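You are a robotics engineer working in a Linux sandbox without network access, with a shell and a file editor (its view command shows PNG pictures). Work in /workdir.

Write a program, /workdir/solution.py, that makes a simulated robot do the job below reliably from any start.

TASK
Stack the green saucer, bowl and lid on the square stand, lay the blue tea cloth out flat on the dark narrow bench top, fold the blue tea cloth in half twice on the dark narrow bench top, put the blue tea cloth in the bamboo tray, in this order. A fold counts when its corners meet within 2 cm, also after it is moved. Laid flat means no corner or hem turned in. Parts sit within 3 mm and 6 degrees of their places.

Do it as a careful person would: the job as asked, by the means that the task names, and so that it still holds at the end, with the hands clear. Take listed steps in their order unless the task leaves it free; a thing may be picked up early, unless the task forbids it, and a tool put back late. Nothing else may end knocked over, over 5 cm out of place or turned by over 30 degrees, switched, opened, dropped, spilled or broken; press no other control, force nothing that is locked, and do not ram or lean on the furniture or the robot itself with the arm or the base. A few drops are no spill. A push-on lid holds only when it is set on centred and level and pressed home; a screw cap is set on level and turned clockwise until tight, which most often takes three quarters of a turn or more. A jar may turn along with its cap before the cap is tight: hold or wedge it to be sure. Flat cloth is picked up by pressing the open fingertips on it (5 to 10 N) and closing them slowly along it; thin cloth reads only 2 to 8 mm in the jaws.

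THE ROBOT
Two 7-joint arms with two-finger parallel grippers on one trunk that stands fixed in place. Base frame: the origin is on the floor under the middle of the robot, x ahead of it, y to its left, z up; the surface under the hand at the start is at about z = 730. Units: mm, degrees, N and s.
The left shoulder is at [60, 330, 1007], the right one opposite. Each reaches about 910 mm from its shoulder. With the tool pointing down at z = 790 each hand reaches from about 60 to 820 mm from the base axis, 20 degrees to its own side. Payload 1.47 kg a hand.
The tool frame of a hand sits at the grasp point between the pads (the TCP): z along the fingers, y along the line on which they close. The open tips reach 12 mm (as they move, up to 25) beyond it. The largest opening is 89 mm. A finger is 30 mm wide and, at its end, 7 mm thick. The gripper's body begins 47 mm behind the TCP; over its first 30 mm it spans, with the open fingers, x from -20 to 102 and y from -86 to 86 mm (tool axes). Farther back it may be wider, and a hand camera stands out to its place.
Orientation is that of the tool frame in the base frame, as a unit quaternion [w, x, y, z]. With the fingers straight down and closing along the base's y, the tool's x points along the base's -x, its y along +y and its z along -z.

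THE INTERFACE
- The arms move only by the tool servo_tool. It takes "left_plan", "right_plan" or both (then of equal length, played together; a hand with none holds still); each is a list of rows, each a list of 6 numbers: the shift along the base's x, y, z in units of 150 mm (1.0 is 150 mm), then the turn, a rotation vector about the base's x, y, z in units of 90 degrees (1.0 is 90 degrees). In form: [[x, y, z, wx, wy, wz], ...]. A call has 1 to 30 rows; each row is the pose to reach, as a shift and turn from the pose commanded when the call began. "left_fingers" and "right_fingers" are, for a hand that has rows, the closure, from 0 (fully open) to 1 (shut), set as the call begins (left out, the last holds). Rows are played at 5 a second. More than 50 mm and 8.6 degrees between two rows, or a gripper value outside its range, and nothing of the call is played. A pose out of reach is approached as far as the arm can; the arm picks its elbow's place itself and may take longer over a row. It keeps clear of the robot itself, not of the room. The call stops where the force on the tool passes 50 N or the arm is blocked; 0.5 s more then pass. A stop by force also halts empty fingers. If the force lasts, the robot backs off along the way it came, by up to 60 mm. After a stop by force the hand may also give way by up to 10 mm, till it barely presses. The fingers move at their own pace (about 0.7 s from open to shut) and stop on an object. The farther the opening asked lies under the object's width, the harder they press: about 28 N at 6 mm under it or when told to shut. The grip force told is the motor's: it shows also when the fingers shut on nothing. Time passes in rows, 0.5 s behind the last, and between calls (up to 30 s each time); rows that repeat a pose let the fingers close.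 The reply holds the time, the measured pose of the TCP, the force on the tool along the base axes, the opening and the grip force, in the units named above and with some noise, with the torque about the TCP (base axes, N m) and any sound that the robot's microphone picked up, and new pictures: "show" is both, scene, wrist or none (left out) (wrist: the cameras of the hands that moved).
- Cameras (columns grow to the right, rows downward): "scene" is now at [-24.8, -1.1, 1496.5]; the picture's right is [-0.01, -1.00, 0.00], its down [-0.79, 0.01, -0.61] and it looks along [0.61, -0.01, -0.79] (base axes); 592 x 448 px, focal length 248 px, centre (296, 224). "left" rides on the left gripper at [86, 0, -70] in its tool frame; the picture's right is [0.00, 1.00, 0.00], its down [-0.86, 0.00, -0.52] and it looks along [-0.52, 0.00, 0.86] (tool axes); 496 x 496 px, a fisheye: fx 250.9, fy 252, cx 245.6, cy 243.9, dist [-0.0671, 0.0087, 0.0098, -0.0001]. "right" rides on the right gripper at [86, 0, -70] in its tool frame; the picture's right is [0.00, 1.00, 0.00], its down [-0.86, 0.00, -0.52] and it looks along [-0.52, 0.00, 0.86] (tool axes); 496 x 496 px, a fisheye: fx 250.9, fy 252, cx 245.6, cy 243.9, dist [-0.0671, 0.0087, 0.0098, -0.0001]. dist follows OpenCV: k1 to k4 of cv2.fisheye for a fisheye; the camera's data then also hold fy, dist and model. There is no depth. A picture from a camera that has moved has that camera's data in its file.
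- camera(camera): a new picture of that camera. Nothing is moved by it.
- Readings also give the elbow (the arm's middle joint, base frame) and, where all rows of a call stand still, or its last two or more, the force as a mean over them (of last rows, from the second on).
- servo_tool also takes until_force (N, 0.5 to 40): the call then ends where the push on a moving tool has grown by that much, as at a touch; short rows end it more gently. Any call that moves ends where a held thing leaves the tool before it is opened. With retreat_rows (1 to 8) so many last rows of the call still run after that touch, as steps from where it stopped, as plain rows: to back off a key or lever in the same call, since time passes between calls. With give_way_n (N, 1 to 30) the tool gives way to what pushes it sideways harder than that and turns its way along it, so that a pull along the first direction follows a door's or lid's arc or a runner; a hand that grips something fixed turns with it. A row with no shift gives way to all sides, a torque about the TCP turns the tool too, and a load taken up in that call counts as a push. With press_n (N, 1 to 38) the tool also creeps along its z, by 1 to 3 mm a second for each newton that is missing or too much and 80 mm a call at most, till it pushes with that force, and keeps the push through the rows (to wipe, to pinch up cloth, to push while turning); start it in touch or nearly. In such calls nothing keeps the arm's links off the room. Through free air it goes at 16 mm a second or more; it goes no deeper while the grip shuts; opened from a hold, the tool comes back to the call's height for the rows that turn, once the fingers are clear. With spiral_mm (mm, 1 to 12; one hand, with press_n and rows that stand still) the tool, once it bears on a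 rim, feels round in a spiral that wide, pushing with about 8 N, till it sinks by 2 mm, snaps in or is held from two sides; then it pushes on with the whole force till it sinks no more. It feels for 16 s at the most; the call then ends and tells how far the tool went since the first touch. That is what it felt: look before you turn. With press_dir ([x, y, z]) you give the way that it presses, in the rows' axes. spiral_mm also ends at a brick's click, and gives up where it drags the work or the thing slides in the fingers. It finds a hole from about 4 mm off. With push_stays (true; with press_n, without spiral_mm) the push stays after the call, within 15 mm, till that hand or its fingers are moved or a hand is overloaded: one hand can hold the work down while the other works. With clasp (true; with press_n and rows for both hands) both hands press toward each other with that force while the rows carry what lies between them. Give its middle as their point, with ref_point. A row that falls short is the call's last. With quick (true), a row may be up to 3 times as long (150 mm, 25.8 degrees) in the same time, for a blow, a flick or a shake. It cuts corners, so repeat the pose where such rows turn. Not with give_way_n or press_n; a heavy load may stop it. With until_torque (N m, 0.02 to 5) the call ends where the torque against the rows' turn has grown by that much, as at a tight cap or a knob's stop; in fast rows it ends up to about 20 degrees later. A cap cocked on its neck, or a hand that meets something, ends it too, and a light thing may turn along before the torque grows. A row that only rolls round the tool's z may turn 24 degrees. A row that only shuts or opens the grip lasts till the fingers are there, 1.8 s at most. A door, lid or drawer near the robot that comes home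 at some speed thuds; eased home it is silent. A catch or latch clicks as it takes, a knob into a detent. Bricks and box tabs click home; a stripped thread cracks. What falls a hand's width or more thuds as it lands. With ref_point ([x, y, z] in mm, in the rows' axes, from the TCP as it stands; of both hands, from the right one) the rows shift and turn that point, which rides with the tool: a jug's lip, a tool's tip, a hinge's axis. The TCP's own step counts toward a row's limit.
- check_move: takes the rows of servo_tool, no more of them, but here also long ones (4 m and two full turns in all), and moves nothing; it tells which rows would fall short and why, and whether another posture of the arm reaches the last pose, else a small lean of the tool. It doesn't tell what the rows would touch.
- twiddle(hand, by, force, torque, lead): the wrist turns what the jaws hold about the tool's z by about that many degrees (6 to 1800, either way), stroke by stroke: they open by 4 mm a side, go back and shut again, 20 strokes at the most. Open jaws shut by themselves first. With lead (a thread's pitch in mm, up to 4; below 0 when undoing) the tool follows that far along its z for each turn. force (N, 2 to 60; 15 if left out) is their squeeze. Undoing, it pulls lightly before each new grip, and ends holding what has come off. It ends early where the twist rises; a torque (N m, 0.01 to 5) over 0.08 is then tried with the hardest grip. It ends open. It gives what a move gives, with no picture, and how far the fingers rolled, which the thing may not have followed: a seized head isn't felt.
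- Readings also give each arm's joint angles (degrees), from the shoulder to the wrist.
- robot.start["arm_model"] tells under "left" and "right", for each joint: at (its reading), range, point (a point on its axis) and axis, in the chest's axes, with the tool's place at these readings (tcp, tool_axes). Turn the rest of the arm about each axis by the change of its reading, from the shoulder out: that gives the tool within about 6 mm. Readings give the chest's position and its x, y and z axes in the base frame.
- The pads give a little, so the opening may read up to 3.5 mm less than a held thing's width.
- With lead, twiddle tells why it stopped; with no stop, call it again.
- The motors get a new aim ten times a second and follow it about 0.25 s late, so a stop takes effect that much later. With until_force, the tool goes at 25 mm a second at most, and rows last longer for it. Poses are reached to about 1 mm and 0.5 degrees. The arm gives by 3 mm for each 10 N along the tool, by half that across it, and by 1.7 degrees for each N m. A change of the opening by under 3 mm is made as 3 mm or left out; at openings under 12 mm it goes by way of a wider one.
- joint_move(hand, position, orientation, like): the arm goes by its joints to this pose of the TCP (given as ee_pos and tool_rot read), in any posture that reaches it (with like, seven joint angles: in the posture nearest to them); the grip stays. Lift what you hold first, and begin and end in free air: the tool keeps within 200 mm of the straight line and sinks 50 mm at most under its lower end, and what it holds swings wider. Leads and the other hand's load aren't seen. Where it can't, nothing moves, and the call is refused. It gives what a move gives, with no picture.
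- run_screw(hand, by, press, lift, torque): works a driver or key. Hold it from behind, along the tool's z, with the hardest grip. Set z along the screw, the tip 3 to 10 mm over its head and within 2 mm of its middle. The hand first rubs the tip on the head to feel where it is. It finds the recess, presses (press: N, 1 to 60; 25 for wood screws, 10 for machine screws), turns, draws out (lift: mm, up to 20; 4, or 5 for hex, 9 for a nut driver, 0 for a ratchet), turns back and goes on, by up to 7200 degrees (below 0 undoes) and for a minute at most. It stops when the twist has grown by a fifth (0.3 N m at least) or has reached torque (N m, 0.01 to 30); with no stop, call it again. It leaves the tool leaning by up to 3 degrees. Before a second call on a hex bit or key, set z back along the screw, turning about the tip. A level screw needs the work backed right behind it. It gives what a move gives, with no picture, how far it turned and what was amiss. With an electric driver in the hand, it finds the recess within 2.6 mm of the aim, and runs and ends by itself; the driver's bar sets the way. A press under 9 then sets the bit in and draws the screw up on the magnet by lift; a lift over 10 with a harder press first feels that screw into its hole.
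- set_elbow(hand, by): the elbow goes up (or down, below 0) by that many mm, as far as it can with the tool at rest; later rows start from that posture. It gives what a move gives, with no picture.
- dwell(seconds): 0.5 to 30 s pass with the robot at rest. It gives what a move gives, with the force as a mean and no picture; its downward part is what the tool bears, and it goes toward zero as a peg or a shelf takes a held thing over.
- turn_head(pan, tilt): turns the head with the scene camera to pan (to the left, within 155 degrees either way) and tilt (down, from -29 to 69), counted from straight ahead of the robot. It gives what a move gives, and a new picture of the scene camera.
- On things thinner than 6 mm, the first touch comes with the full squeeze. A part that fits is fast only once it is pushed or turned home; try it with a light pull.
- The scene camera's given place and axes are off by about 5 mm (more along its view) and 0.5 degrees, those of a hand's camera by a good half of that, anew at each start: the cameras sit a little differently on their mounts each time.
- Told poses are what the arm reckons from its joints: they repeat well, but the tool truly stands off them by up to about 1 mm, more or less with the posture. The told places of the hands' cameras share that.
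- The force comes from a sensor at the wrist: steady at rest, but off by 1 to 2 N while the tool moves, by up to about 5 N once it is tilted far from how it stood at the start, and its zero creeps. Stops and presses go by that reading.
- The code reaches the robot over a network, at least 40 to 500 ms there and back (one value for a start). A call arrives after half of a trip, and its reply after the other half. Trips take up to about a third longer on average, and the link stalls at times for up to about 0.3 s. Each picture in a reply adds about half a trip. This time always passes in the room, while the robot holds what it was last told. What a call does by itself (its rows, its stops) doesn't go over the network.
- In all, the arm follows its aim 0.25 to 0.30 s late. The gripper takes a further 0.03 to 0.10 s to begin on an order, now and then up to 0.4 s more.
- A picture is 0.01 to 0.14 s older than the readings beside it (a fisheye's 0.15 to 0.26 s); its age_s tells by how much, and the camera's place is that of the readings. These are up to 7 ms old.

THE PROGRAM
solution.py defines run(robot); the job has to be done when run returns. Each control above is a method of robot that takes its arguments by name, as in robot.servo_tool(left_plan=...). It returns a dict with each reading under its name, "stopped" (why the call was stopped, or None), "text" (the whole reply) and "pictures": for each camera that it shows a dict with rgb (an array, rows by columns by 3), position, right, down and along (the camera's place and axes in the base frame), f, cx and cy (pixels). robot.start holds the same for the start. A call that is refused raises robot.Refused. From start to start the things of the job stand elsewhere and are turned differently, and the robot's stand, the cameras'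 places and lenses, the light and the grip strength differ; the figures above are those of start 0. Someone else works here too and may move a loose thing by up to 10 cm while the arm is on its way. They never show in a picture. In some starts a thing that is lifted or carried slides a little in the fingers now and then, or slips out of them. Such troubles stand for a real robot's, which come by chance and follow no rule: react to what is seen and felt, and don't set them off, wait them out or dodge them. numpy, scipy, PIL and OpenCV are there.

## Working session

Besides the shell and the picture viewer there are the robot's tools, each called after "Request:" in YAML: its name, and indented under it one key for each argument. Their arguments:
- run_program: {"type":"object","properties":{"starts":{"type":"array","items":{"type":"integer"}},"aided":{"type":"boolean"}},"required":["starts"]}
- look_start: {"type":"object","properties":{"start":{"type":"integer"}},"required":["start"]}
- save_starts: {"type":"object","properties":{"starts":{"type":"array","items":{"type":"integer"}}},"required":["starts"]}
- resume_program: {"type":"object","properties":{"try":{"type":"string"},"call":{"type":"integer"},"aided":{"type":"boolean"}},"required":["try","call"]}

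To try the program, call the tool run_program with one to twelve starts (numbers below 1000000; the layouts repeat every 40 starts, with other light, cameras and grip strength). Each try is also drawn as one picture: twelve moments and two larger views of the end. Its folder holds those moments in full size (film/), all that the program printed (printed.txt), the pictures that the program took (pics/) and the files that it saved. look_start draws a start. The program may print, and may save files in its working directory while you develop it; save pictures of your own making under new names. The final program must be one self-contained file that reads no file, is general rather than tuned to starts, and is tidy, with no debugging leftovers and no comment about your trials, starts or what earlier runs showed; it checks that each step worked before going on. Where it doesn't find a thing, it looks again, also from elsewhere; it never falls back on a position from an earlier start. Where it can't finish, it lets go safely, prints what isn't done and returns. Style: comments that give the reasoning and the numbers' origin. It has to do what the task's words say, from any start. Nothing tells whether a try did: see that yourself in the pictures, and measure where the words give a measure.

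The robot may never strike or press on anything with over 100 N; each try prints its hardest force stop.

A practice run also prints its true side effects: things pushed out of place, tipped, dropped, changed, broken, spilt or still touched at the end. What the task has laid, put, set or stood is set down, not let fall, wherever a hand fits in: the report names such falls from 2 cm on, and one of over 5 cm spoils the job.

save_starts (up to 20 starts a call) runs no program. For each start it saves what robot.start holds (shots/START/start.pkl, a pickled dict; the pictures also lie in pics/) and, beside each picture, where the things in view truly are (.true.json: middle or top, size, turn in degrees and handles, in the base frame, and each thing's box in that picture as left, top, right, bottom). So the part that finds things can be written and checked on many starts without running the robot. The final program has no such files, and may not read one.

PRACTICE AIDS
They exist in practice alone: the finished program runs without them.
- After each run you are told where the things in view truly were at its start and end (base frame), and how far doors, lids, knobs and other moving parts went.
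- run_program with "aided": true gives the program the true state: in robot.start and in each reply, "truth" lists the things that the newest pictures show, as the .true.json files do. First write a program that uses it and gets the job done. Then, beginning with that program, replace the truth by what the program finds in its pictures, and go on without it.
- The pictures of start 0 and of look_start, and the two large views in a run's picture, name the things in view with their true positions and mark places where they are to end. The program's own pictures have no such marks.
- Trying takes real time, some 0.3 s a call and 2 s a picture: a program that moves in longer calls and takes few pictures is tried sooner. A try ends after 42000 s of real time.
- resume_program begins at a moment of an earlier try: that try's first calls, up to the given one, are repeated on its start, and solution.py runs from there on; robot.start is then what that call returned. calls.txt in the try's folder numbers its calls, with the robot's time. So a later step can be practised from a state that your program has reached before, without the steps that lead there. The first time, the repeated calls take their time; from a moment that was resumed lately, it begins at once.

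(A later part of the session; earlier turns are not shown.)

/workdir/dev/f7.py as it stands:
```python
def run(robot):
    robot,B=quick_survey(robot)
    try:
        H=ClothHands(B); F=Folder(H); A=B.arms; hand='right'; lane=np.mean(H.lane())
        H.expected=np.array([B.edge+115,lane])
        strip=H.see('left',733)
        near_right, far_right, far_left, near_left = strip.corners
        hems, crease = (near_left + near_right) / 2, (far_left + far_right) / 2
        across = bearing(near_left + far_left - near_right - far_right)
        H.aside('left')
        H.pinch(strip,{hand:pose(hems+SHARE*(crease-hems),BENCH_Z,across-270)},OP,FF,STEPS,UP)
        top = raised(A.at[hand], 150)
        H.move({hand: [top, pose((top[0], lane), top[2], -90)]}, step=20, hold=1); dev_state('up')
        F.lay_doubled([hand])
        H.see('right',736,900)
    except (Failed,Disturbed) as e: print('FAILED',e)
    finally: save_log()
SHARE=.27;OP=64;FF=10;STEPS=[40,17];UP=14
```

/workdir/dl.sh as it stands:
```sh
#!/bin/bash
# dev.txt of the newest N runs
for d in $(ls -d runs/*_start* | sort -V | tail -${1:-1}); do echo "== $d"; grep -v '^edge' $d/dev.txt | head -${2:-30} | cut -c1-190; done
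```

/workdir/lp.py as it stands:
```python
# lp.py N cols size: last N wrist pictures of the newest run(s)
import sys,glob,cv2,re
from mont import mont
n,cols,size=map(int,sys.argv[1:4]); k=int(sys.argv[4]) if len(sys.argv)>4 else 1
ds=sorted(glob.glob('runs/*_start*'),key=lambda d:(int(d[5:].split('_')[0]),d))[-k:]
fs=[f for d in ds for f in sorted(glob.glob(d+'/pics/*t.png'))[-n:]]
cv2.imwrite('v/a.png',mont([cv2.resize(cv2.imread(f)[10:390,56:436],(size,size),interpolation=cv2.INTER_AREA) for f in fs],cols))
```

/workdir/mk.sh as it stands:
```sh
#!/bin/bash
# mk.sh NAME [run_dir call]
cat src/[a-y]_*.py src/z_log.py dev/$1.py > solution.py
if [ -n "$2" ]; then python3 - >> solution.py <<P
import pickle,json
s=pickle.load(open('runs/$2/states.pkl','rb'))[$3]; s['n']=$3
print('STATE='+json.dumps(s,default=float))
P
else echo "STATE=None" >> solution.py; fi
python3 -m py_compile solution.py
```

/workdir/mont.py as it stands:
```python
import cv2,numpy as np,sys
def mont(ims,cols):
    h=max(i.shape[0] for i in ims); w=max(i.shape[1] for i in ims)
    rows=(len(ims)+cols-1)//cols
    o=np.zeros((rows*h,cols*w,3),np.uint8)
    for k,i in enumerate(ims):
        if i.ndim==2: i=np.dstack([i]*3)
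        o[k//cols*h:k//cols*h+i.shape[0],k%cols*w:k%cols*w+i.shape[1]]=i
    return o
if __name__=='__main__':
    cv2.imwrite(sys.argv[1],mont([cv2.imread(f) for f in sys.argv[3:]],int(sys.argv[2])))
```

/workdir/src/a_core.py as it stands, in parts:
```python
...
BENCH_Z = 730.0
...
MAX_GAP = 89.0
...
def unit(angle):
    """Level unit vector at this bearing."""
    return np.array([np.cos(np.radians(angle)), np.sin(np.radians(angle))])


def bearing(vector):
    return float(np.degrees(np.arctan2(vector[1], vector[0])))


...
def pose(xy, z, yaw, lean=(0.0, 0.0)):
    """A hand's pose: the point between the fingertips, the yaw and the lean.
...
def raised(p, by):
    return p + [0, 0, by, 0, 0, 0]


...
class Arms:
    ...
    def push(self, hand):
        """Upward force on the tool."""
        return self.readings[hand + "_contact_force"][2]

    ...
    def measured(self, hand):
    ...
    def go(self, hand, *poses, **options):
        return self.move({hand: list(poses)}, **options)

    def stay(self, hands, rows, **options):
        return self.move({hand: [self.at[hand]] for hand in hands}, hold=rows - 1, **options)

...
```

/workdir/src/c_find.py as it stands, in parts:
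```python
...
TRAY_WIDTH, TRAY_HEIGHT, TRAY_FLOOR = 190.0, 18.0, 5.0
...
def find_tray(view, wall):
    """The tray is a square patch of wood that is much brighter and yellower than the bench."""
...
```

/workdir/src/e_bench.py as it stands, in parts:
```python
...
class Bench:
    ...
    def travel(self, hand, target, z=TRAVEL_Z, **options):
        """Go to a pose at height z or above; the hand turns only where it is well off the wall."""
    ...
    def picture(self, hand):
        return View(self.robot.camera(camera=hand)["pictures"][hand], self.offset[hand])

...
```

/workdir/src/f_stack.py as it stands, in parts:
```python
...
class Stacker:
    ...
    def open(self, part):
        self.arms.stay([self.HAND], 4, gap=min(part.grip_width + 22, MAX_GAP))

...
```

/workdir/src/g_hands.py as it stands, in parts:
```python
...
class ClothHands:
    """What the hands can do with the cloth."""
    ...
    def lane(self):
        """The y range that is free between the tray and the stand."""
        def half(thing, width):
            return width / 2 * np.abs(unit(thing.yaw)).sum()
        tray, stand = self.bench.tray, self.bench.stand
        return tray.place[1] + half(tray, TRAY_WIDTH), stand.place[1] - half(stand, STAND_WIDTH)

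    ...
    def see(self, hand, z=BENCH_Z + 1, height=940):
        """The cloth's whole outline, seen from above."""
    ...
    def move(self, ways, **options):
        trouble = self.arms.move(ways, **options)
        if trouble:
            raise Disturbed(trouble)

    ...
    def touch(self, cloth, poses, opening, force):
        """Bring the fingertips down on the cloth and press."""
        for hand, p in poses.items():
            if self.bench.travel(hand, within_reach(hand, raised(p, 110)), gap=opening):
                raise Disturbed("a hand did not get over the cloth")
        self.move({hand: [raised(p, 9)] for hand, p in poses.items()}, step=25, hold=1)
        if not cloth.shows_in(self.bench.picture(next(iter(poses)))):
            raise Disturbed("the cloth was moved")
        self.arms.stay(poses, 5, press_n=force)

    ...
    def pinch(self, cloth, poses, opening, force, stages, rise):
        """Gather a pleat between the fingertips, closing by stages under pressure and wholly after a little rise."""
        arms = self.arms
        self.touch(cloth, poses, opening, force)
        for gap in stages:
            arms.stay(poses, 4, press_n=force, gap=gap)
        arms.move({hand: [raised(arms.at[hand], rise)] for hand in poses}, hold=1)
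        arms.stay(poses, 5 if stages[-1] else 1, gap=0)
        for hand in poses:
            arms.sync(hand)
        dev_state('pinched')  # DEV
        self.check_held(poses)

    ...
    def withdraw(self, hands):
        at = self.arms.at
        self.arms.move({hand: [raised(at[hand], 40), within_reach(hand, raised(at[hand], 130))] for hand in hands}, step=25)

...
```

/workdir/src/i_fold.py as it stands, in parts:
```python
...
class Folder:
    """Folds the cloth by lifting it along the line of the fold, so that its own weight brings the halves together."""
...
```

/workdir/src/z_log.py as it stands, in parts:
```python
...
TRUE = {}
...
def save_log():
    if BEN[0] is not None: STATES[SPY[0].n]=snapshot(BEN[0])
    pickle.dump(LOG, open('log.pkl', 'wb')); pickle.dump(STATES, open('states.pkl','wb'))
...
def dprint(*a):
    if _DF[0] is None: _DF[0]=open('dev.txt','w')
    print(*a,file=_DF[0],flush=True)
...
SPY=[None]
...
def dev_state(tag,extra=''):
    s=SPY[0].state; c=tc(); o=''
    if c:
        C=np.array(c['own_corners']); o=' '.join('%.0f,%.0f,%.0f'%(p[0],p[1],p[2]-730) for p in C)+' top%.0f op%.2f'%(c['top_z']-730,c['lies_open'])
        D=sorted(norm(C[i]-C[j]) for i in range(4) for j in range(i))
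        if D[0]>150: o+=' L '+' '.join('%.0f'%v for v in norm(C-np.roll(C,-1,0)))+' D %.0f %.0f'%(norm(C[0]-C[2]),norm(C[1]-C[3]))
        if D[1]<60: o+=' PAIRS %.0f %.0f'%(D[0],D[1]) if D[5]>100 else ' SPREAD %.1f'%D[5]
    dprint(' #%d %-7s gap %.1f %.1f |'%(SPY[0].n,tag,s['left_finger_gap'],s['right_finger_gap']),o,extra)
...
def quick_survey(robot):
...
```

View /workdir/v/a.png

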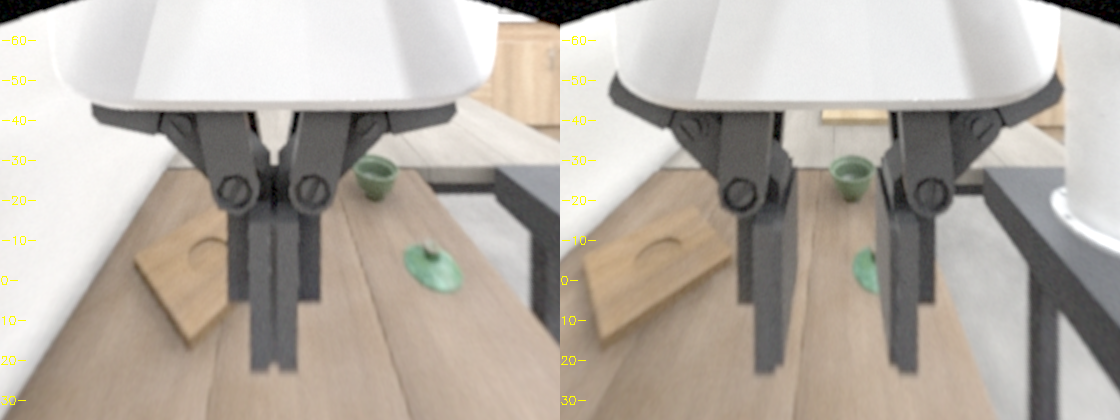

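```bash
cd /workdir && python3 - <<'P'
s=open('src/g_hands.py').read()
s=s.replace("""            arms.stay(poses, 4, press_n=force, gap=gap)
""","""            arms.stay(poses, 4, press_n=force, gap=gap)
            dev_stage(poses)  # DEV
""")
s=s.replace("self.move({hand: [raised(p, 9)] for hand, p in poses.items()}, step=25, hold=1)","self.move({hand: [raised(p, 9 - 13 * (opening / MAX_GAP) ** 3)] for hand, p in poses.items()}, step=25, hold=1)")
open('src/g_hands.py','w').write(s)
s=open('src/z_log.py').read()
s+='''
STAGES=[False]
def dev_stage(hands):
    if STAGES[0]: dev_state('stage',' '.join('F%.0f'%SPY[0].state[h+'_contact_force'][2] for h in hands))
'''
open('src/z_log.py','w').write(s)
P
sed -i 's/^SHARE=.*/STAGES[0]=True;SHARE=.38;OP=89;FF=10;STEPS=[75,58,36,14,0];UP=4/' dev/f7.py; ./mk.sh f7 043_start5 97
```

```text
(no output)
```

Request:
resume_program:
  try: "043_start5"
  call: 97
  aided: true

```text
start 5: the program ran to its end; ended at 274 s after 22 calls; force stops 0; side effects: none; picture: runs/050_start5/film.png
truly, at the start (base frame, mm): square brewing stand middle [564.0, 241.0, 737.0], turned 133.0 degrees; green saucer middle [523.0, 412.0, 739.0], turned -14.0 degrees; brewing bowl middle [396.0, 398.0, 753.0], turned -38.0 degrees; brewing bowl lid middle [372.0, 276.0, 743.0], turned -160.0 degrees; blue tea cloth middle [547.0, -3.0, 748.0], its own corners [[526.0, -46.0, 733.0], [513.0, 74.0, 731.0], [614.0, 91.0, 731.0], [568.0, -135.0, 731.0]], 35% lying open; dark narrow bench top top [524.0, -265.0, 730.0], turned -90.0 degrees; cloth tray top [500.0, -255.0, 735.0], turned -90.0 degrees; bamboo tray middle [500.0, -255.0, 739.0], turned -90.0 degrees
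truly, at the end (base frame, mm): square brewing stand middle [624.0, 280.0, 737.0], turned 133.0 degrees; green saucer middle [523.0, 412.0, 739.0], turned -14.0 degrees; brewing bowl middle [396.0, 398.0, 753.0], turned -38.0 degrees; brewing bowl lid middle [372.0, 276.0, 743.0], turned -160.0 degrees; blue tea cloth middle [445.0, 11.0, 733.0], its own corners [[388.0, -56.0, 731.0], [381.0, -59.0, 734.0], [378.0, -56.0, 733.0], [376.0, -47.0, 731.0]], 26% lying open; dark narrow bench top top [524.0, -265.0, 730.0], turned -90.0 degrees; cloth tray top [500.0, -255.0, 735.0], turned -90.0 degrees; lotus bud middle [427.0, 712.0, 796.0], turned -90.0 degrees; bamboo tray middle [500.0, -255.0, 739.0], turned -90.0 degrees; small pink petal middle [288.0, 697.0, 769.0], turned 0.0 degrees; small pink petal middle [358.0, 731.0, 769.0], turned 0.0 degrees; petal rack middle [353.0, 765.0, 740.0], turned -90.0 degrees; small pink petal middle [288.0, 765.0, 769.0], turned 0.0 degrees; brass incense cup middle [503.0, 770.0, 739.0], turned -90.0 degrees; small pink petal middle [358.0, 799.0, 769.0], turned 0.0 degrees
```

```bash
cd /workdir && ./dl.sh
```

```text
== runs/050_start5
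 #99 see     gap 26.9 26.9 | 350,-140,6 352,134,3 353,137,1 350,-140,3 top6 op0.53 PAIRS 3 4 | d 142 141 w 280 279 dent 5.6
 #105 stage   gap 26.9 76.2 | 350,-126,6 354,127,3 355,131,1 350,-126,3 top20 op0.49 PAIRS 3 5 F8
 #106 stage   gap 26.9 59.5 | 349,-116,6 355,122,3 356,126,1 348,-116,3 top26 op0.46 PAIRS 3 5 F11
 #107 stage   gap 26.9 35.5 | 349,-106,7 356,111,3 357,115,1 348,-106,3 top28 op0.42 PAIRS 4 5 F10
 #108 stage   gap 26.9 14.1 | 350,-97,7 354,97,3 356,101,1 349,-97,3 top41 op0.37 PAIRS 4 5 F10
 #109 stage   gap 26.9 2.6 | 349,-92,5 352,92,2 354,96,1 350,-93,3 top42 op0.37 PAIRS 2 5 F10
 #111 pinched gap 26.9 2.6 | 348,-95,5 351,91,2 352,95,1 349,-95,3 top42 op0.36 PAIRS 2 4 
 #112 up      gap 26.9 2.6 | 412,-63,62 389,-57,58 395,-55,54 413,-48,51 top190 op0.07 SPREAD 26.6 
 #114 drawn   gap 26.9 2.6 | 388,-56,1 381,-58,4 379,-56,3 376,-47,1 top45 op0.24 SPREAD 15.0 
 #119 see     gap 26.9 26.2 | 388,-56,1 381,-59,4 378,-56,3 376,-47,1 top15 op0.26 SPREAD 15.0 | d 147 143 w 146 143 dent 4.6
```

```bash
cd /workdir && grep -n "^def \|^class \|^[A-Z_]* = " src/c_find.py && sed -n '/^def bench_points/,/^def find_part/p' src/c_find.py
```

```text
5:class Part(NamedTuple):
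25:PARTS = (Part("green saucer", ((40.2, 18.5), (34.3, 18.5), (18.2, 10)), 19, (-0.7, -0.33), 23.5, 80, 9, 0.9),
32:class Square(NamedTuple):
38:def stand_outline(yaw):
42:def tray_outline(yaw):
46:def find_wall(view):
58:def bench_points(view, wall, z, step):
64:def blobs(mask, points, least, most):
72:def fit_square(view, outline_at, near, yaws, within):
81:def find_stand(view, wall):
93:def find_tray(view, wall):
104:def glazed(view, part, place):
110:def find_part(view, wall, part, stand):
126:def best_of(fits, least):
def bench_points(view, wall, z, step):
    """A grid at height z under the camera, and which of its points are over the bench and in view."""
    points = at_height(grid((wall - BENCH_DEPTH / 2, view.place[1]), 320, step), z)
    return points, view.sees(points) & (np.abs(points[..., 0] - wall + BENCH_DEPTH / 2) < BENCH_DEPTH / 2)


def blobs(mask, points, least, most):
    """The points of each patch whose area lies in this range."""
    cell = (points[1, 0, 0] - points[0, 0, 0]) ** 2
    labels, count = ndimage.label(ndimage.binary_fill_holes(ndimage.binary_opening(mask)))
    areas = np.bincount(labels.ravel()) * cell
    return [points[labels == i] for i in range(1, count + 1) if least < areas[i] < most]


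def fit_square(view, outline_at, near, yaws, within):
    """The best Square near a place, of these yaws and then refined, and its support."""
    places = at_height(grid(near, within, 1.5).reshape(-1, 2), BENCH_Z)
    supports = np.array([view.support(outline_at(yaw), places) for yaw in yaws])
    yaw, place = (values[i] for values, i in zip((yaws, places), np.unravel_index(supports.argmax(), supports.shape)))
    change, support = climb(lambda c: view.support(outline_at(yaw + c[2]), place + [c[0], c[1], 0]), [1.0, 1.0, 1.0])
    return Square(place + [change[0], change[1], 0], yaw + change[2]), support


def find_stand(view, wall):
    """The stand's wood is much like the bench's, so it is found by its recess and then by its sides."""
    points, free = bench_points(view, wall, BENCH_Z, 2.0)
    free &= view.sample(view.red - view.blue, points + [0, 0, STAND_HEIGHT]) > 0.3
    rings = np.zeros(free.shape)
    rings[free] = view.support(tuple(part[::2] for part in circle(RECESS_RADIUS, STAND_HEIGHT)), points[free])
    peaks = np.flatnonzero((rings == ndimage.maximum_filter(rings, 15)) & (rings > 0.12))
    fits = [fit_square(view, stand_outline, points.reshape(-1, 3)[i], np.arange(0, 90, 2.0), 1.5)
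            for i in peaks[np.argsort(-rings.flat[peaks])[:4]]]
    return best_of(fits, 0.3)


def find_tray(view, wall):
    """The tray is a square patch of wood that is much brighter and yellower than the bench."""
    points, free = bench_points(view, wall, BENCH_Z + TRAY_HEIGHT, 2.0)
    yellow = view.sample(view.light - 2 * view.blue, points)
    fits = []
    for patch in blobs(free & (yellow > np.percentile(yellow[free], 30) + 0.4), points, 12000, 45000):
        centre, _, yaw = cv2.minAreaRect(patch[:, :2].astype(np.float32))
        fits.append(fit_square(view, tray_outline, centre, yaw + np.arange(-2, 2.1), 6))
    return best_of(fits, 0.45)


def glazed(view, part, place):
    """Whether the part's green is seen at this place."""
    inside = place + np.vstack([circle(share * part.radius, part.rings[0][1])[0] for share in (0.5, 0.7)])
    return view.sees(inside).all() and part.red[0] < np.median(view.sample(view.red, inside)) < part.red[1]


def find_part(view, wall, part, stand):
```

```bash
cd /workdir && cat > dev/f8.py <<'P'
def run(robot):
    robot,B=quick_survey(robot)
    try:
        H=ClothHands(B); F=Folder(H); A=B.arms; hand='right'; lane=np.mean(H.lane())
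        H.expected=np.array([B.edge+135,lane+10])
        pk=H.see('right',736,900)
        nr, fr, fl, nl = pk.corners
        yaw = bearing(fl-fr+nl-nr)-90
        place=nr+SX*(fr-nr)+SY*(nl-nr)
        H.pinch(pk,{hand:pose(place,BENCH_Z,yaw+YAW)},OP,FF,STEPS,2)
        off=place-pk.corners.mean(0); st=A.at[hand]
        H.move({hand:[raised(st,LIFT)]},step=15,hold=1); dev_state('up')
        for k in range(2):
            B.picture(hand); t=np.array(TRUE['bamboo tray']['centre'][:2])+off
            H.move({hand:[pose(t,st[2]+LIFT-15*k,st[3])]},step=25,hold=1)
        dev_state('over'); B.picture(hand); t=np.array(TRUE['bamboo tray']['centre'][:2])+off
        H.move({hand:[pose(t,st[2]+LIFT-15,st[3]),pose(t,st[2]+9,st[3])]},step=10,hold=1); dev_state('down')
        A.stay([hand],5,press_n=FF)
        for g in STEPS[-2::-1]+[OP]:
            A.stay([hand],5,press_n=FF,gap=g); dev_stage([hand])
        H.withdraw([hand]); H.expected=t
        H.see('right',741,900)
    except (Failed,Disturbed) as e: print('FAILED',e)
    finally: save_log()
STAGES[0]=True;SX=.35;SY=.5;YAW=-180;OP=89;FF=10;STEPS=[75,58,36,14,0];LIFT=70
P
./mk.sh f8 050_start5 119
```

```text
(no output)
```

Request:
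resume_program:
  try: "050_start5"
  call: 119
  aided: true

```text
start 5: the program ran to its end; ended at 333 s after 29 calls; force stops 0; side effects: none; picture: runs/051_start5/film.png
truly, at the start (base frame, mm): square brewing stand middle [564.0, 241.0, 737.0], turned 133.0 degrees; green saucer middle [523.0, 412.0, 739.0], turned -14.0 degrees; brewing bowl middle [396.0, 398.0, 753.0], turned -38.0 degrees; brewing bowl lid middle [372.0, 276.0, 743.0], turned -160.0 degrees; blue tea cloth middle [547.0, -3.0, 748.0], its own corners [[526.0, -46.0, 733.0], [513.0, 74.0, 731.0], [614.0, 91.0, 731.0], [568.0, -135.0, 731.0]], 35% lying open; dark narrow bench top top [524.0, -265.0, 730.0], turned -90.0 degrees; cloth tray top [500.0, -255.0, 735.0], turned -90.0 degrees; bamboo tray middle [500.0, -255.0, 739.0], turned -90.0 degrees
truly, at the end (base frame, mm): square brewing stand middle [624.0, 280.0, 737.0], turned 133.0 degrees; green saucer middle [523.0, 412.0, 739.0], turned -14.0 degrees; brewing bowl middle [396.0, 398.0, 753.0], turned -38.0 degrees; brewing bowl lid middle [372.0, 276.0, 743.0], turned -160.0 degrees; blue tea cloth middle [497.0, -276.0, 748.0], its own corners [[440.0, -304.0, 736.0], [437.0, -330.0, 738.0], [434.0, -328.0, 736.0], [433.0, -324.0, 736.0]], 20% lying open; dark narrow bench top top [524.0, -265.0, 730.0], turned -90.0 degrees; cloth tray top [500.0, -255.0, 735.0], turned -90.0 degrees; bamboo tray middle [500.0, -255.0, 739.0], turned -90.0 degrees; upper lantern storey middle [410.0, -455.0, 750.0], turned -90.0 degrees; lotus bud middle [427.0, 712.0, 796.0], turned -90.0 degrees; large lantern roof middle [535.0, -500.0, 753.0], turned -90.0 degrees; small pink petal middle [288.0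, 697.0, 769.0], turned 0.0 degrees; finished pagoda lantern middle [677.0, -530.0, 869.0], turned -90.0 degrees; lantern floor middle [410.0, -555.0, 745.0], turned -90.0 degrees; small pink petal middle [358.0, 731.0, 769.0], turned 0.0 degrees; petal rack middle [353.0, 765.0, 740.0], turned -90.0 degrees
```

```bash
cd /workdir && ./dl.sh; python3 lp.py 5 5 300
```

```text
== runs/051_start5
 #121 see     gap 26.9 26.2 | 388,-56,1 381,-59,4 378,-56,3 376,-47,1 top15 op0.26 SPREAD 15.0 | d 146 142 w 147 143 dent 4.7
 #126 stage   gap 26.9 76.2 | 390,-47,1 384,-49,6 380,-46,6 379,-37,1 top25 op0.25 SPREAD 14.9 F11
 #127 stage   gap 26.9 58.2 | 390,-37,1 384,-39,6 381,-36,5 379,-26,1 top32 op0.21 SPREAD 15.6 F10
 #128 stage   gap 26.9 35.2 | 389,-28,1 384,-31,4 380,-27,3 378,-18,1 top38 op0.18 SPREAD 14.9 F10
 #129 stage   gap 26.9 13.4 | 388,-23,2 386,-23,4 380,-21,3 377,-13,1 top40 op0.16 SPREAD 14.9 F10
 #130 stage   gap 26.9 4.8 | 389,-24,1 388,-19,3 382,-17,2 378,-13,1 top42 op0.15 SPREAD 15.6 F10
 #132 pinched gap 26.9 4.8 | 389,-24,1 388,-19,3 382,-17,2 378,-13,1 top42 op0.15 SPREAD 15.6 
 #133 up      gap 26.9 4.8 | 385,3,28 381,-6,44 377,-2,43 374,8,47 top108 op0.08 SPREAD 22.5 
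 #137 over    gap 26.9 4.8 | 439,-266,13 435,-276,29 431,-273,28 428,-262,32 top93 op0.08 SPREAD 22.3 
 #139 down    gap 26.9 4.8 | 440,-270,6 440,-291,10 435,-289,9 431,-285,6 top52 op0.12 SPREAD 21.4 
 #141 stage   gap 26.9 14.1 | 441,-271,6 441,-291,13 435,-289,13 433,-285,6 top49 op0.13 SPREAD 21.2 F11
 #142 stage   gap 26.9 36.8 | 441,-275,6 439,-298,10 434,-297,10 432,-293,6 top50 op0.15 SPREAD 23.4 F10
 #143 stage   gap 26.9 58.9 | 441,-285,6 439,-312,11 435,-310,11 434,-306,6 top50 op0.19 SPREAD 27.5 F9
 #144 stage   gap 26.9 76.8 | 441,-296,6 440,-323,11 437,-322,12 435,-318,6 top49 op0.20 SPREAD 27.5 F11
 #145 stage   gap 26.9 89.6 | 441,-305,6 440,-331,12 437,-330,12 435,-326,6 top49 op0.20 SPREAD 26.7 F10
 #148 see     gap 26.9 89.0 | 440,-304,6 437,-330,8 434,-328,6 433,-324,6 top49 op0.20 SPREAD 26.2 | d 151 139 w 121 97 dent 14.8
```

View /workdir/v/a.png

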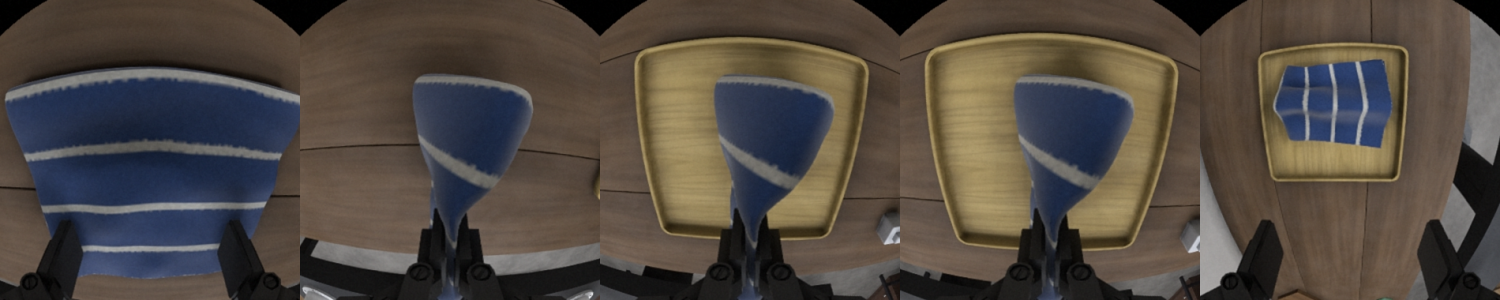

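```bash
cd /workdir && cat > dev/f9.py <<'P'
def run(robot):
    robot,B=quick_survey(robot)
    try:
        H=ClothHands(B); F=Folder(H); A=B.arms; hand='right'; lane=np.mean(H.lane())
        H.expected=np.array([B.edge+135,lane+10])
        packet=H.see('right',736,900); tray=B.tray.place
        crease = (packet.corners[1] + packet.corners[2]) / 2
        yaw = bearing(packet.corners[2] - packet.corners[1]) - 90
        H.pinch(packet, {hand: pose(crease - IN * unit(yaw), BENCH_Z, yaw - 180)}, OP, FF, STEPS, 2)
        start = A.at[hand]
        rim = tray[1] + TRAY_WIDTH / 2
        bend = [np.array([start[0], start[1]]), np.array([max(start[0], tray[0]) + 45, start[1]]),
                np.array([tray[0], (start[1] + rim) / 2]), np.array([tray[0], rim + 45])]
        curve = [pose(sum(w * p for w, p in zip(((1 - t) ** 3, 3 * t * (1 - t) ** 2, 3 * t * t * (1 - t), t ** 3), bend)),
                      BENCH_Z + 10, start[3] + min(1.3 * t, 1) * (-270 - start[3])) for t in np.linspace(0.1, 1, 10)]
        H.move({hand: curve}, step=15); dev_state('curve')
        v=B.picture(hand); t=find_tray(v,B.wall); dprint(t,TRUE['bamboo tray']['centre']); tray=np.array(TRUE['bamboo tray']['centre']); rim=tray[1]+95
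        H.move({hand: [pose((tray[0], y), BENCH_Z + z, -270) for y, z in ((rim+40,10),(rim + 20, Z))]}, step=12, hold=1)
        v=B.picture(hand); t=find_tray(v,B.wall); dprint(t,TRUE['bamboo tray']['centre']); tray=np.array(TRUE['bamboo tray']['centre']); rim=tray[1]+95
        H.move({hand: [pose((tray[0], y), BENCH_Z + z, -270) for y, z in ((rim + 20, Z), (rim - 40, Z), (tray[1] + 5, 20), (tray[1] - 58, 12))]}, step=12, hold=1)
        dev_state('in'); B.picture(hand)
        A.stay([hand],5,press_n=FF)
        for g in STEPS[-2::-1]+[OP+2]:
            A.stay([hand],5,press_n=FF,gap=g); dev_stage([hand])
        H.withdraw([hand]); H.expected=tray[:2]
        H.see('right',741,900)
    except (Failed,Disturbed) as e: print('FAILED',e)
    finally: save_log()
STAGES[0]=True;IN=21;OP=48;FF=10;STEPS=[30,14,0];Z=28
P
./mk.sh f9 050_start5 119
```

```text
(no output)
```

Request:
resume_program:
  try: "050_start5"
  call: 119
  aided: true

```text
start 5: the program ran to its end; ended at 323 s after 24 calls; force stops 0; side effects: none; picture: runs/052_start5/film.png
truly, at the start (base frame, mm): square brewing stand middle [564.0, 241.0, 737.0], turned 133.0 degrees; green saucer middle [523.0, 412.0, 739.0], turned -14.0 degrees; brewing bowl middle [396.0, 398.0, 753.0], turned -38.0 degrees; brewing bowl lid middle [372.0, 276.0, 743.0], turned -160.0 degrees; blue tea cloth middle [547.0, -3.0, 748.0], its own corners [[526.0, -46.0, 733.0], [513.0, 74.0, 731.0], [614.0, 91.0, 731.0], [568.0, -135.0, 731.0]], 35% lying open; dark narrow bench top top [524.0, -265.0, 730.0], turned -90.0 degrees; cloth tray top [500.0, -255.0, 735.0], turned -90.0 degrees; bamboo tray middle [500.0, -255.0, 739.0], turned -90.0 degrees
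truly, at the end (base frame, mm): square brewing stand middle [624.0, 280.0, 737.0], turned 133.0 degrees; green saucer middle [523.0, 412.0, 739.0], turned -14.0 degrees; brewing bowl middle [396.0, 398.0, 753.0], turned -38.0 degrees; brewing bowl lid middle [372.0, 276.0, 743.0], turned -160.0 degrees; blue tea cloth middle [496.0, -269.0, 744.0], its own corners [[467.0, -200.0, 740.0], [440.0, -202.0, 751.0], [442.0, -200.0, 749.0], [447.0, -196.0, 733.0]], 24% lying open; dark narrow bench top top [524.0, -265.0, 730.0], turned -90.0 degrees; cloth tray top [502.0, -317.0, 735.0], turned -90.0 degrees; bamboo tray middle [502.0, -317.0, 739.0], turned -90.0 degrees; upper lantern storey middle [410.0, -455.0, 750.0], turned -90.0 degrees; large lantern roof middle [535.0, -500.0, 753.0], turned -90.0 degrees; lotus bud middle [427.0, 712.0, 796.0], turned -90.0 degrees; finished pagoda lantern middle [677.0, -530.0, 869.0], turned -90.0 degrees; small pink petal middle [288.0, 697.0, 769.0], turned 0.0 degrees; small pink petal middle [358.0, 731.0, 769.0], turned 0.0 degrees; lantern floor middle [410.0, -555.0, 745.0], turned -90.0 degrees; petal rack middle [353.0, 765.0, 740.0], turned -90.0 degrees
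```

```bash
cd /workdir && ./dl.sh; python3 lp.py 5 5 300
```

```text
== runs/052_start5
 #121 see     gap 26.9 26.2 | 388,-56,1 381,-59,4 378,-56,3 376,-47,1 top15 op0.26 SPREAD 15.0 | d 146 142 w 147 143 dent 4.4
 #126 stage   gap 26.9 29.4 | 390,-56,1 389,-57,4 382,-55,3 378,-47,1 top17 op0.25 SPREAD 15.2 F10
 #127 stage   gap 26.9 14.1 | 393,-58,1 397,-57,4 390,-55,3 381,-49,1 top21 op0.24 SPREAD 18.1 F10
 #128 stage   gap 26.9 6.4 | 393,-58,1 399,-55,4 392,-55,3 381,-49,1 top23 op0.23 SPREAD 19.2 F9
 #130 pinched gap 26.9 6.1 | 393,-58,1 399,-55,5 392,-55,3 381,-49,1 top23 op0.23 SPREAD 19.4 
 #131 curve   gap 26.9 3.2 | 425,-11,1 431,-20,5 430,-12,3 435,1,1 top26 op0.23 SPREAD 21.7 
None [500.0, -255.0, 739.0]
None [500.0, -255.0, 739.0]
 #135 in      gap 26.9 3.2 | 464,-199,6 445,-209,24 443,-203,21 447,-201,1 top38 op0.21 SPREAD 28.0 
 #138 stage   gap 26.9 14.4 | 465,-198,8 443,-209,26 443,-204,24 446,-198,5 top34 op0.22 SPREAD 30.5 F10
 #139 stage   gap 26.9 30.4 | 466,-199,10 443,-207,26 443,-203,24 446,-197,6 top33 op0.23 SPREAD 29.1 F9
 #140 stage   gap 26.9 50.6 | 467,-200,9 441,-202,22 442,-200,21 447,-196,3 top32 op0.23 SPREAD 29.1 F10
 #143 see     gap 26.9 49.6 | 467,-200,10 440,-202,21 442,-200,19 447,-196,3 top31 op0.24 SPREAD 29.2 | d 143 129 w 134 144 dent 6.3
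```

View /workdir/v/a.png

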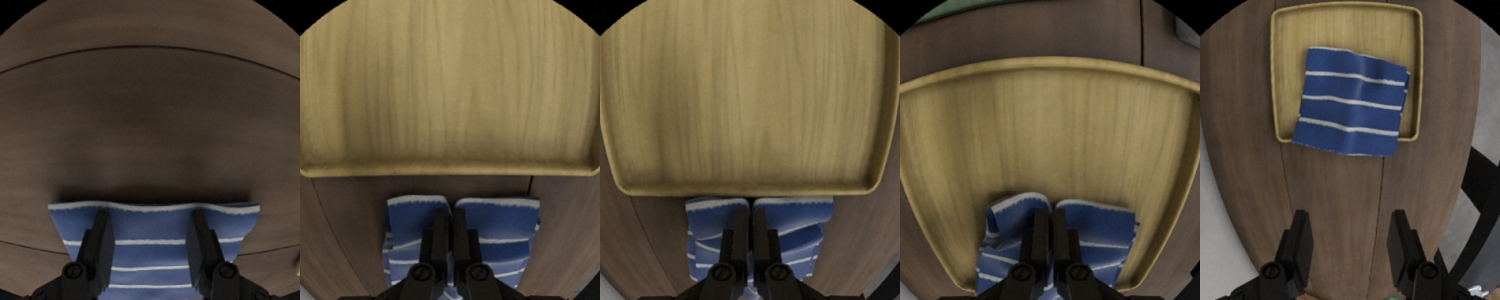

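```bash
cd /workdir && cat > dev/f10.py <<'P'
def run(robot):
    robot,B=quick_survey(robot)
    try:
        H=ClothHands(B); F=Folder(H); A=B.arms; hand='right'; lane=np.mean(H.lane())
        H.expected=np.array([B.edge+135,lane+10])
        pk=H.see('right',736,900)
        tip = pk.corners[1]+SH*(pk.corners[2]-pk.corners[1])
        yaw = bearing(pk.corners[2] - pk.corners[1]) - 90; u=unit(yaw)
        def at(x,z,g,l=LEAN):
            c,s=np.cos(np.radians(l)),np.sin(np.radians(l))
            return pose(tip+(x-g/2*c)*u,BENCH_Z+z+g/2*s,yaw-270,-l*u)
        B.travel(hand,at(12,60,G),z=800,gap=G)
        A.go(hand,at(12,10,G),step=20,hold=1)
        A.go(hand,at(12,-2,G),step=3,until_force=2); z0=A.measured(hand)[2]-at(12,0,G)[2]; dprint('z0',z0,A.push(hand))
        for x,z in PATH:
            H.move({hand:[at(x,z+z0,G)]},step=6,hold=1); dev_state('%d,%d'%(x,z)); B.picture(hand)
        H.move({hand:[at(x,z+z0,0)]},step=10,gap=0,hold=3); dev_state('shut'); B.picture(hand)
        H.move({hand:[at(x-20,80,0,15),at(x-50,150,0,0)]},step=20,hold=2); dev_state('up'); B.picture(hand)
    except (Failed,Disturbed) as e: print('FAILED',e)
    finally: save_log()
SH=.42;LEAN=30;G=40;PATH=[(-10,1),(-20,12),(-34,25),(-46,30),(-56,4)]
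P
./mk.sh f10 050_start5 119
```

```text
(no output)
```

Request:
resume_program:
  try: "050_start5"
  call: 119
  aided: true

```text
start 5: the program ran to its end; ended at 299 s after 19 calls; force stops 0; side effects: none; picture: runs/053_start5/film.png
truly, at the start (base frame, mm): square brewing stand middle [564.0, 241.0, 737.0], turned 133.0 degrees; green saucer middle [523.0, 412.0, 739.0], turned -14.0 degrees; brewing bowl middle [396.0, 398.0, 753.0], turned -38.0 degrees; brewing bowl lid middle [372.0, 276.0, 743.0], turned -160.0 degrees; blue tea cloth middle [547.0, -3.0, 748.0], its own corners [[526.0, -46.0, 733.0], [513.0, 74.0, 731.0], [614.0, 91.0, 731.0], [568.0, -135.0, 731.0]], 35% lying open; dark narrow bench top top [524.0, -265.0, 730.0], turned -90.0 degrees; cloth tray top [500.0, -255.0, 735.0], turned -90.0 degrees; bamboo tray middle [500.0, -255.0, 739.0], turned -90.0 degrees
truly, at the end (base frame, mm): square brewing stand middle [624.0, 280.0, 737.0], turned 133.0 degrees; green saucer middle [523.0, 412.0, 739.0], turned -14.0 degrees; brewing bowl middle [396.0, 398.0, 753.0], turned -38.0 degrees; brewing bowl lid middle [372.0, 276.0, 743.0], turned -160.0 degrees; blue tea cloth middle [447.0, 11.0, 733.0], its own corners [[391.0, -57.0, 731.0], [382.0, -59.0, 734.0], [380.0, -56.0, 733.0], [378.0, -47.0, 731.0]], 26% lying open; dark narrow bench top top [524.0, -265.0, 730.0], turned -90.0 degrees; cloth tray top [500.0, -255.0, 735.0], turned -90.0 degrees; bamboo tray middle [500.0, -255.0, 739.0], turned -90.0 degrees; lotus bud middle [427.0, 712.0, 796.0], turned -90.0 degrees; small pink petal middle [288.0, 697.0, 769.0], turned 0.0 degrees; small pink petal middle [358.0, 731.0, 769.0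], turned 0.0 degrees; petal rack middle [353.0, 765.0, 740.0], turned -90.0 degrees; small pink petal middle [288.0, 765.0, 769.0], turned 0.0 degrees; brass incense cup middle [503.0, 770.0, 739.0], turned -90.0 degrees; small pink petal middle [358.0, 799.0, 769.0], turned 0.0 degrees
```

```bash
cd /workdir && ./dl.sh; python3 lp.py 7 4 300
```

```text
== runs/053_start5
 #121 see     gap 26.9 26.2 | 388,-56,1 381,-59,4 378,-56,3 376,-47,1 top15 op0.26 SPREAD 15.0 | d 146 142 w 147 143 dent 4.4
z0 1.7661770100260128 0.3
 #125 -10,1   gap 26.9 39.7 | 387,-56,1 380,-59,4 377,-56,3 375,-47,1 top15 op0.26 SPREAD 15.0 
 #127 -20,12  gap 26.9 39.7 | 386,-56,1 379,-59,4 376,-56,3 374,-47,1 top27 op0.25 SPREAD 15.0 
 #129 -34,25  gap 26.9 39.7 | 386,-56,1 379,-59,4 376,-56,3 374,-47,1 top39 op0.23 SPREAD 15.0 
 #131 -46,30  gap 26.9 39.7 | 386,-56,1 379,-59,4 376,-56,3 374,-47,1 top41 op0.22 SPREAD 15.0 
 #133 -56,4   gap 26.9 39.7 | 386,-56,1 378,-58,4 376,-56,3 374,-47,1 top31 op0.21 SPREAD 15.0 
 #135 shut    gap 26.9 0.0 | 391,-57,1 382,-59,4 380,-56,3 378,-47,1 top29 op0.21 SPREAD 16.4 
 #137 up      gap 26.9 0.0 | 391,-57,1 382,-59,4 380,-56,3 378,-47,1 top17 op0.26 SPREAD 16.4 
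```

View /workdir/v/a.png

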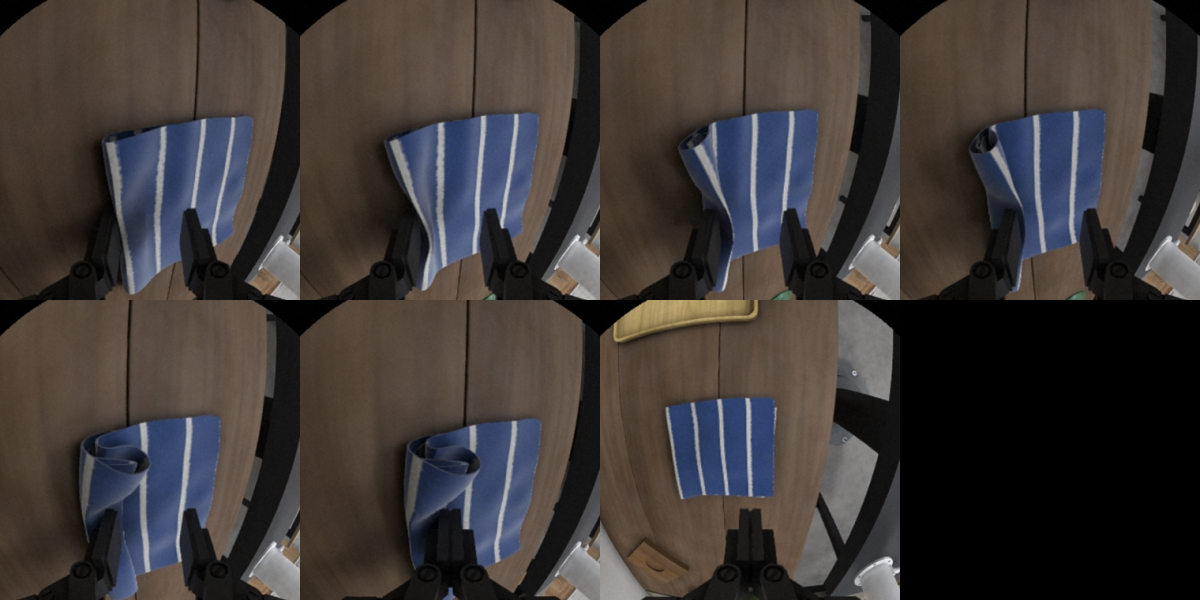

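```bash
cd /workdir && sed -i 's/^SH=.*/SH=.42;LEAN=35;G=40;PATH=[(-10,1),(-18,9),(-23,1),(-30,7),(-35,1)]/' dev/f10.py && ./mk.sh f10 050_start5 119
```

```text
(no output)
```

Request:
resume_program:
  try: "050_start5"
  call: 119
  aided: true

```text
start 5: the program ran to its end; ended at 298 s after 19 calls; force stops 0; side effects: tea cloth is still touched; picture: runs/054_start5/film.png
truly, at the start (base frame, mm): square brewing stand middle [564.0, 241.0, 737.0], turned 133.0 degrees; green saucer middle [523.0, 412.0, 739.0], turned -14.0 degrees; brewing bowl middle [396.0, 398.0, 753.0], turned -38.0 degrees; brewing bowl lid middle [372.0, 276.0, 743.0], turned -160.0 degrees; blue tea cloth middle [547.0, -3.0, 748.0], its own corners [[526.0, -46.0, 733.0], [513.0, 74.0, 731.0], [614.0, 91.0, 731.0], [568.0, -135.0, 731.0]], 35% lying open; dark narrow bench top top [524.0, -265.0, 730.0], turned -90.0 degrees; cloth tray top [500.0, -255.0, 735.0], turned -90.0 degrees; bamboo tray middle [500.0, -255.0, 739.0], turned -90.0 degrees
truly, at the end (base frame, mm): square brewing stand middle [624.0, 280.0, 737.0], turned 133.0 degrees; green saucer middle [523.0, 412.0, 739.0], turned -14.0 degrees; brewing bowl middle [396.0, 398.0, 753.0], turned -38.0 degrees; brewing bowl lid middle [372.0, 276.0, 743.0], turned -160.0 degrees; blue tea cloth middle [433.0, 9.0, 817.0], its own corners [[452.0, -57.0, 757.0], [421.0, -56.0, 755.0], [435.0, -52.0, 749.0], [453.0, -45.0, 749.0]], 6% lying open; dark narrow bench top top [524.0, -265.0, 730.0], turned -90.0 degrees; cloth tray top [500.0, -255.0, 735.0], turned -90.0 degrees; bamboo tray middle [500.0, -255.0, 739.0], turned -90.0 degrees; lotus bud middle [427.0, 712.0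, 796.0], turned -90.0 degrees; small pink petal middle [288.0, 697.0, 769.0], turned 0.0 degrees; small pink petal middle [358.0, 731.0, 769.0], turned 0.0 degrees; petal rack middle [353.0, 765.0, 740.0], turned -90.0 degrees; small pink petal middle [288.0, 765.0, 769.0], turned 0.0 degrees; brass incense cup middle [503.0, 770.0, 739.0], turned -90.0 degrees; small pink petal middle [358.0, 799.0, 769.0], turned 0.0 degrees
```

```bash
cd /workdir && ./dl.sh; python3 lp.py 7 4 300
```

```text
== runs/054_start5
 #121 see     gap 26.9 26.2 | 388,-56,1 381,-59,4 378,-56,3 376,-47,1 top15 op0.26 SPREAD 15.0 | d 146 142 w 147 143 dent 4.4
z0 2.229407611943884 0.8
 #125 -10,1   gap 26.9 39.7 | 388,-56,1 380,-59,4 378,-56,3 375,-47,1 top15 op0.26 SPREAD 15.8 
 #127 -18,9   gap 26.9 39.7 | 386,-56,1 379,-59,4 376,-56,3 374,-47,1 top23 op0.25 SPREAD 15.0 
 #129 -23,1   gap 26.9 39.7 | 377,-56,1 369,-59,4 367,-56,3 365,-47,1 top16 op0.26 SPREAD 15.0 
 #131 -30,7   gap 26.9 39.7 | 372,-56,1 365,-59,4 362,-56,3 360,-47,1 top22 op0.26 SPREAD 15.0 
 #133 -35,1   gap 26.9 39.7 | 364,-56,1 357,-59,4 354,-56,3 352,-47,1 top16 op0.26 SPREAD 15.0 
 #135 shut    gap 26.9 3.2 | 362,-58,1 358,-60,4 354,-57,3 351,-48,1 top14 op0.27 SPREAD 14.9 
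 #137 up      gap 26.9 2.9 | 451,-57,27 420,-56,26 433,-52,19 452,-46,19 top162 op0.06 SPREAD 34.2 
```

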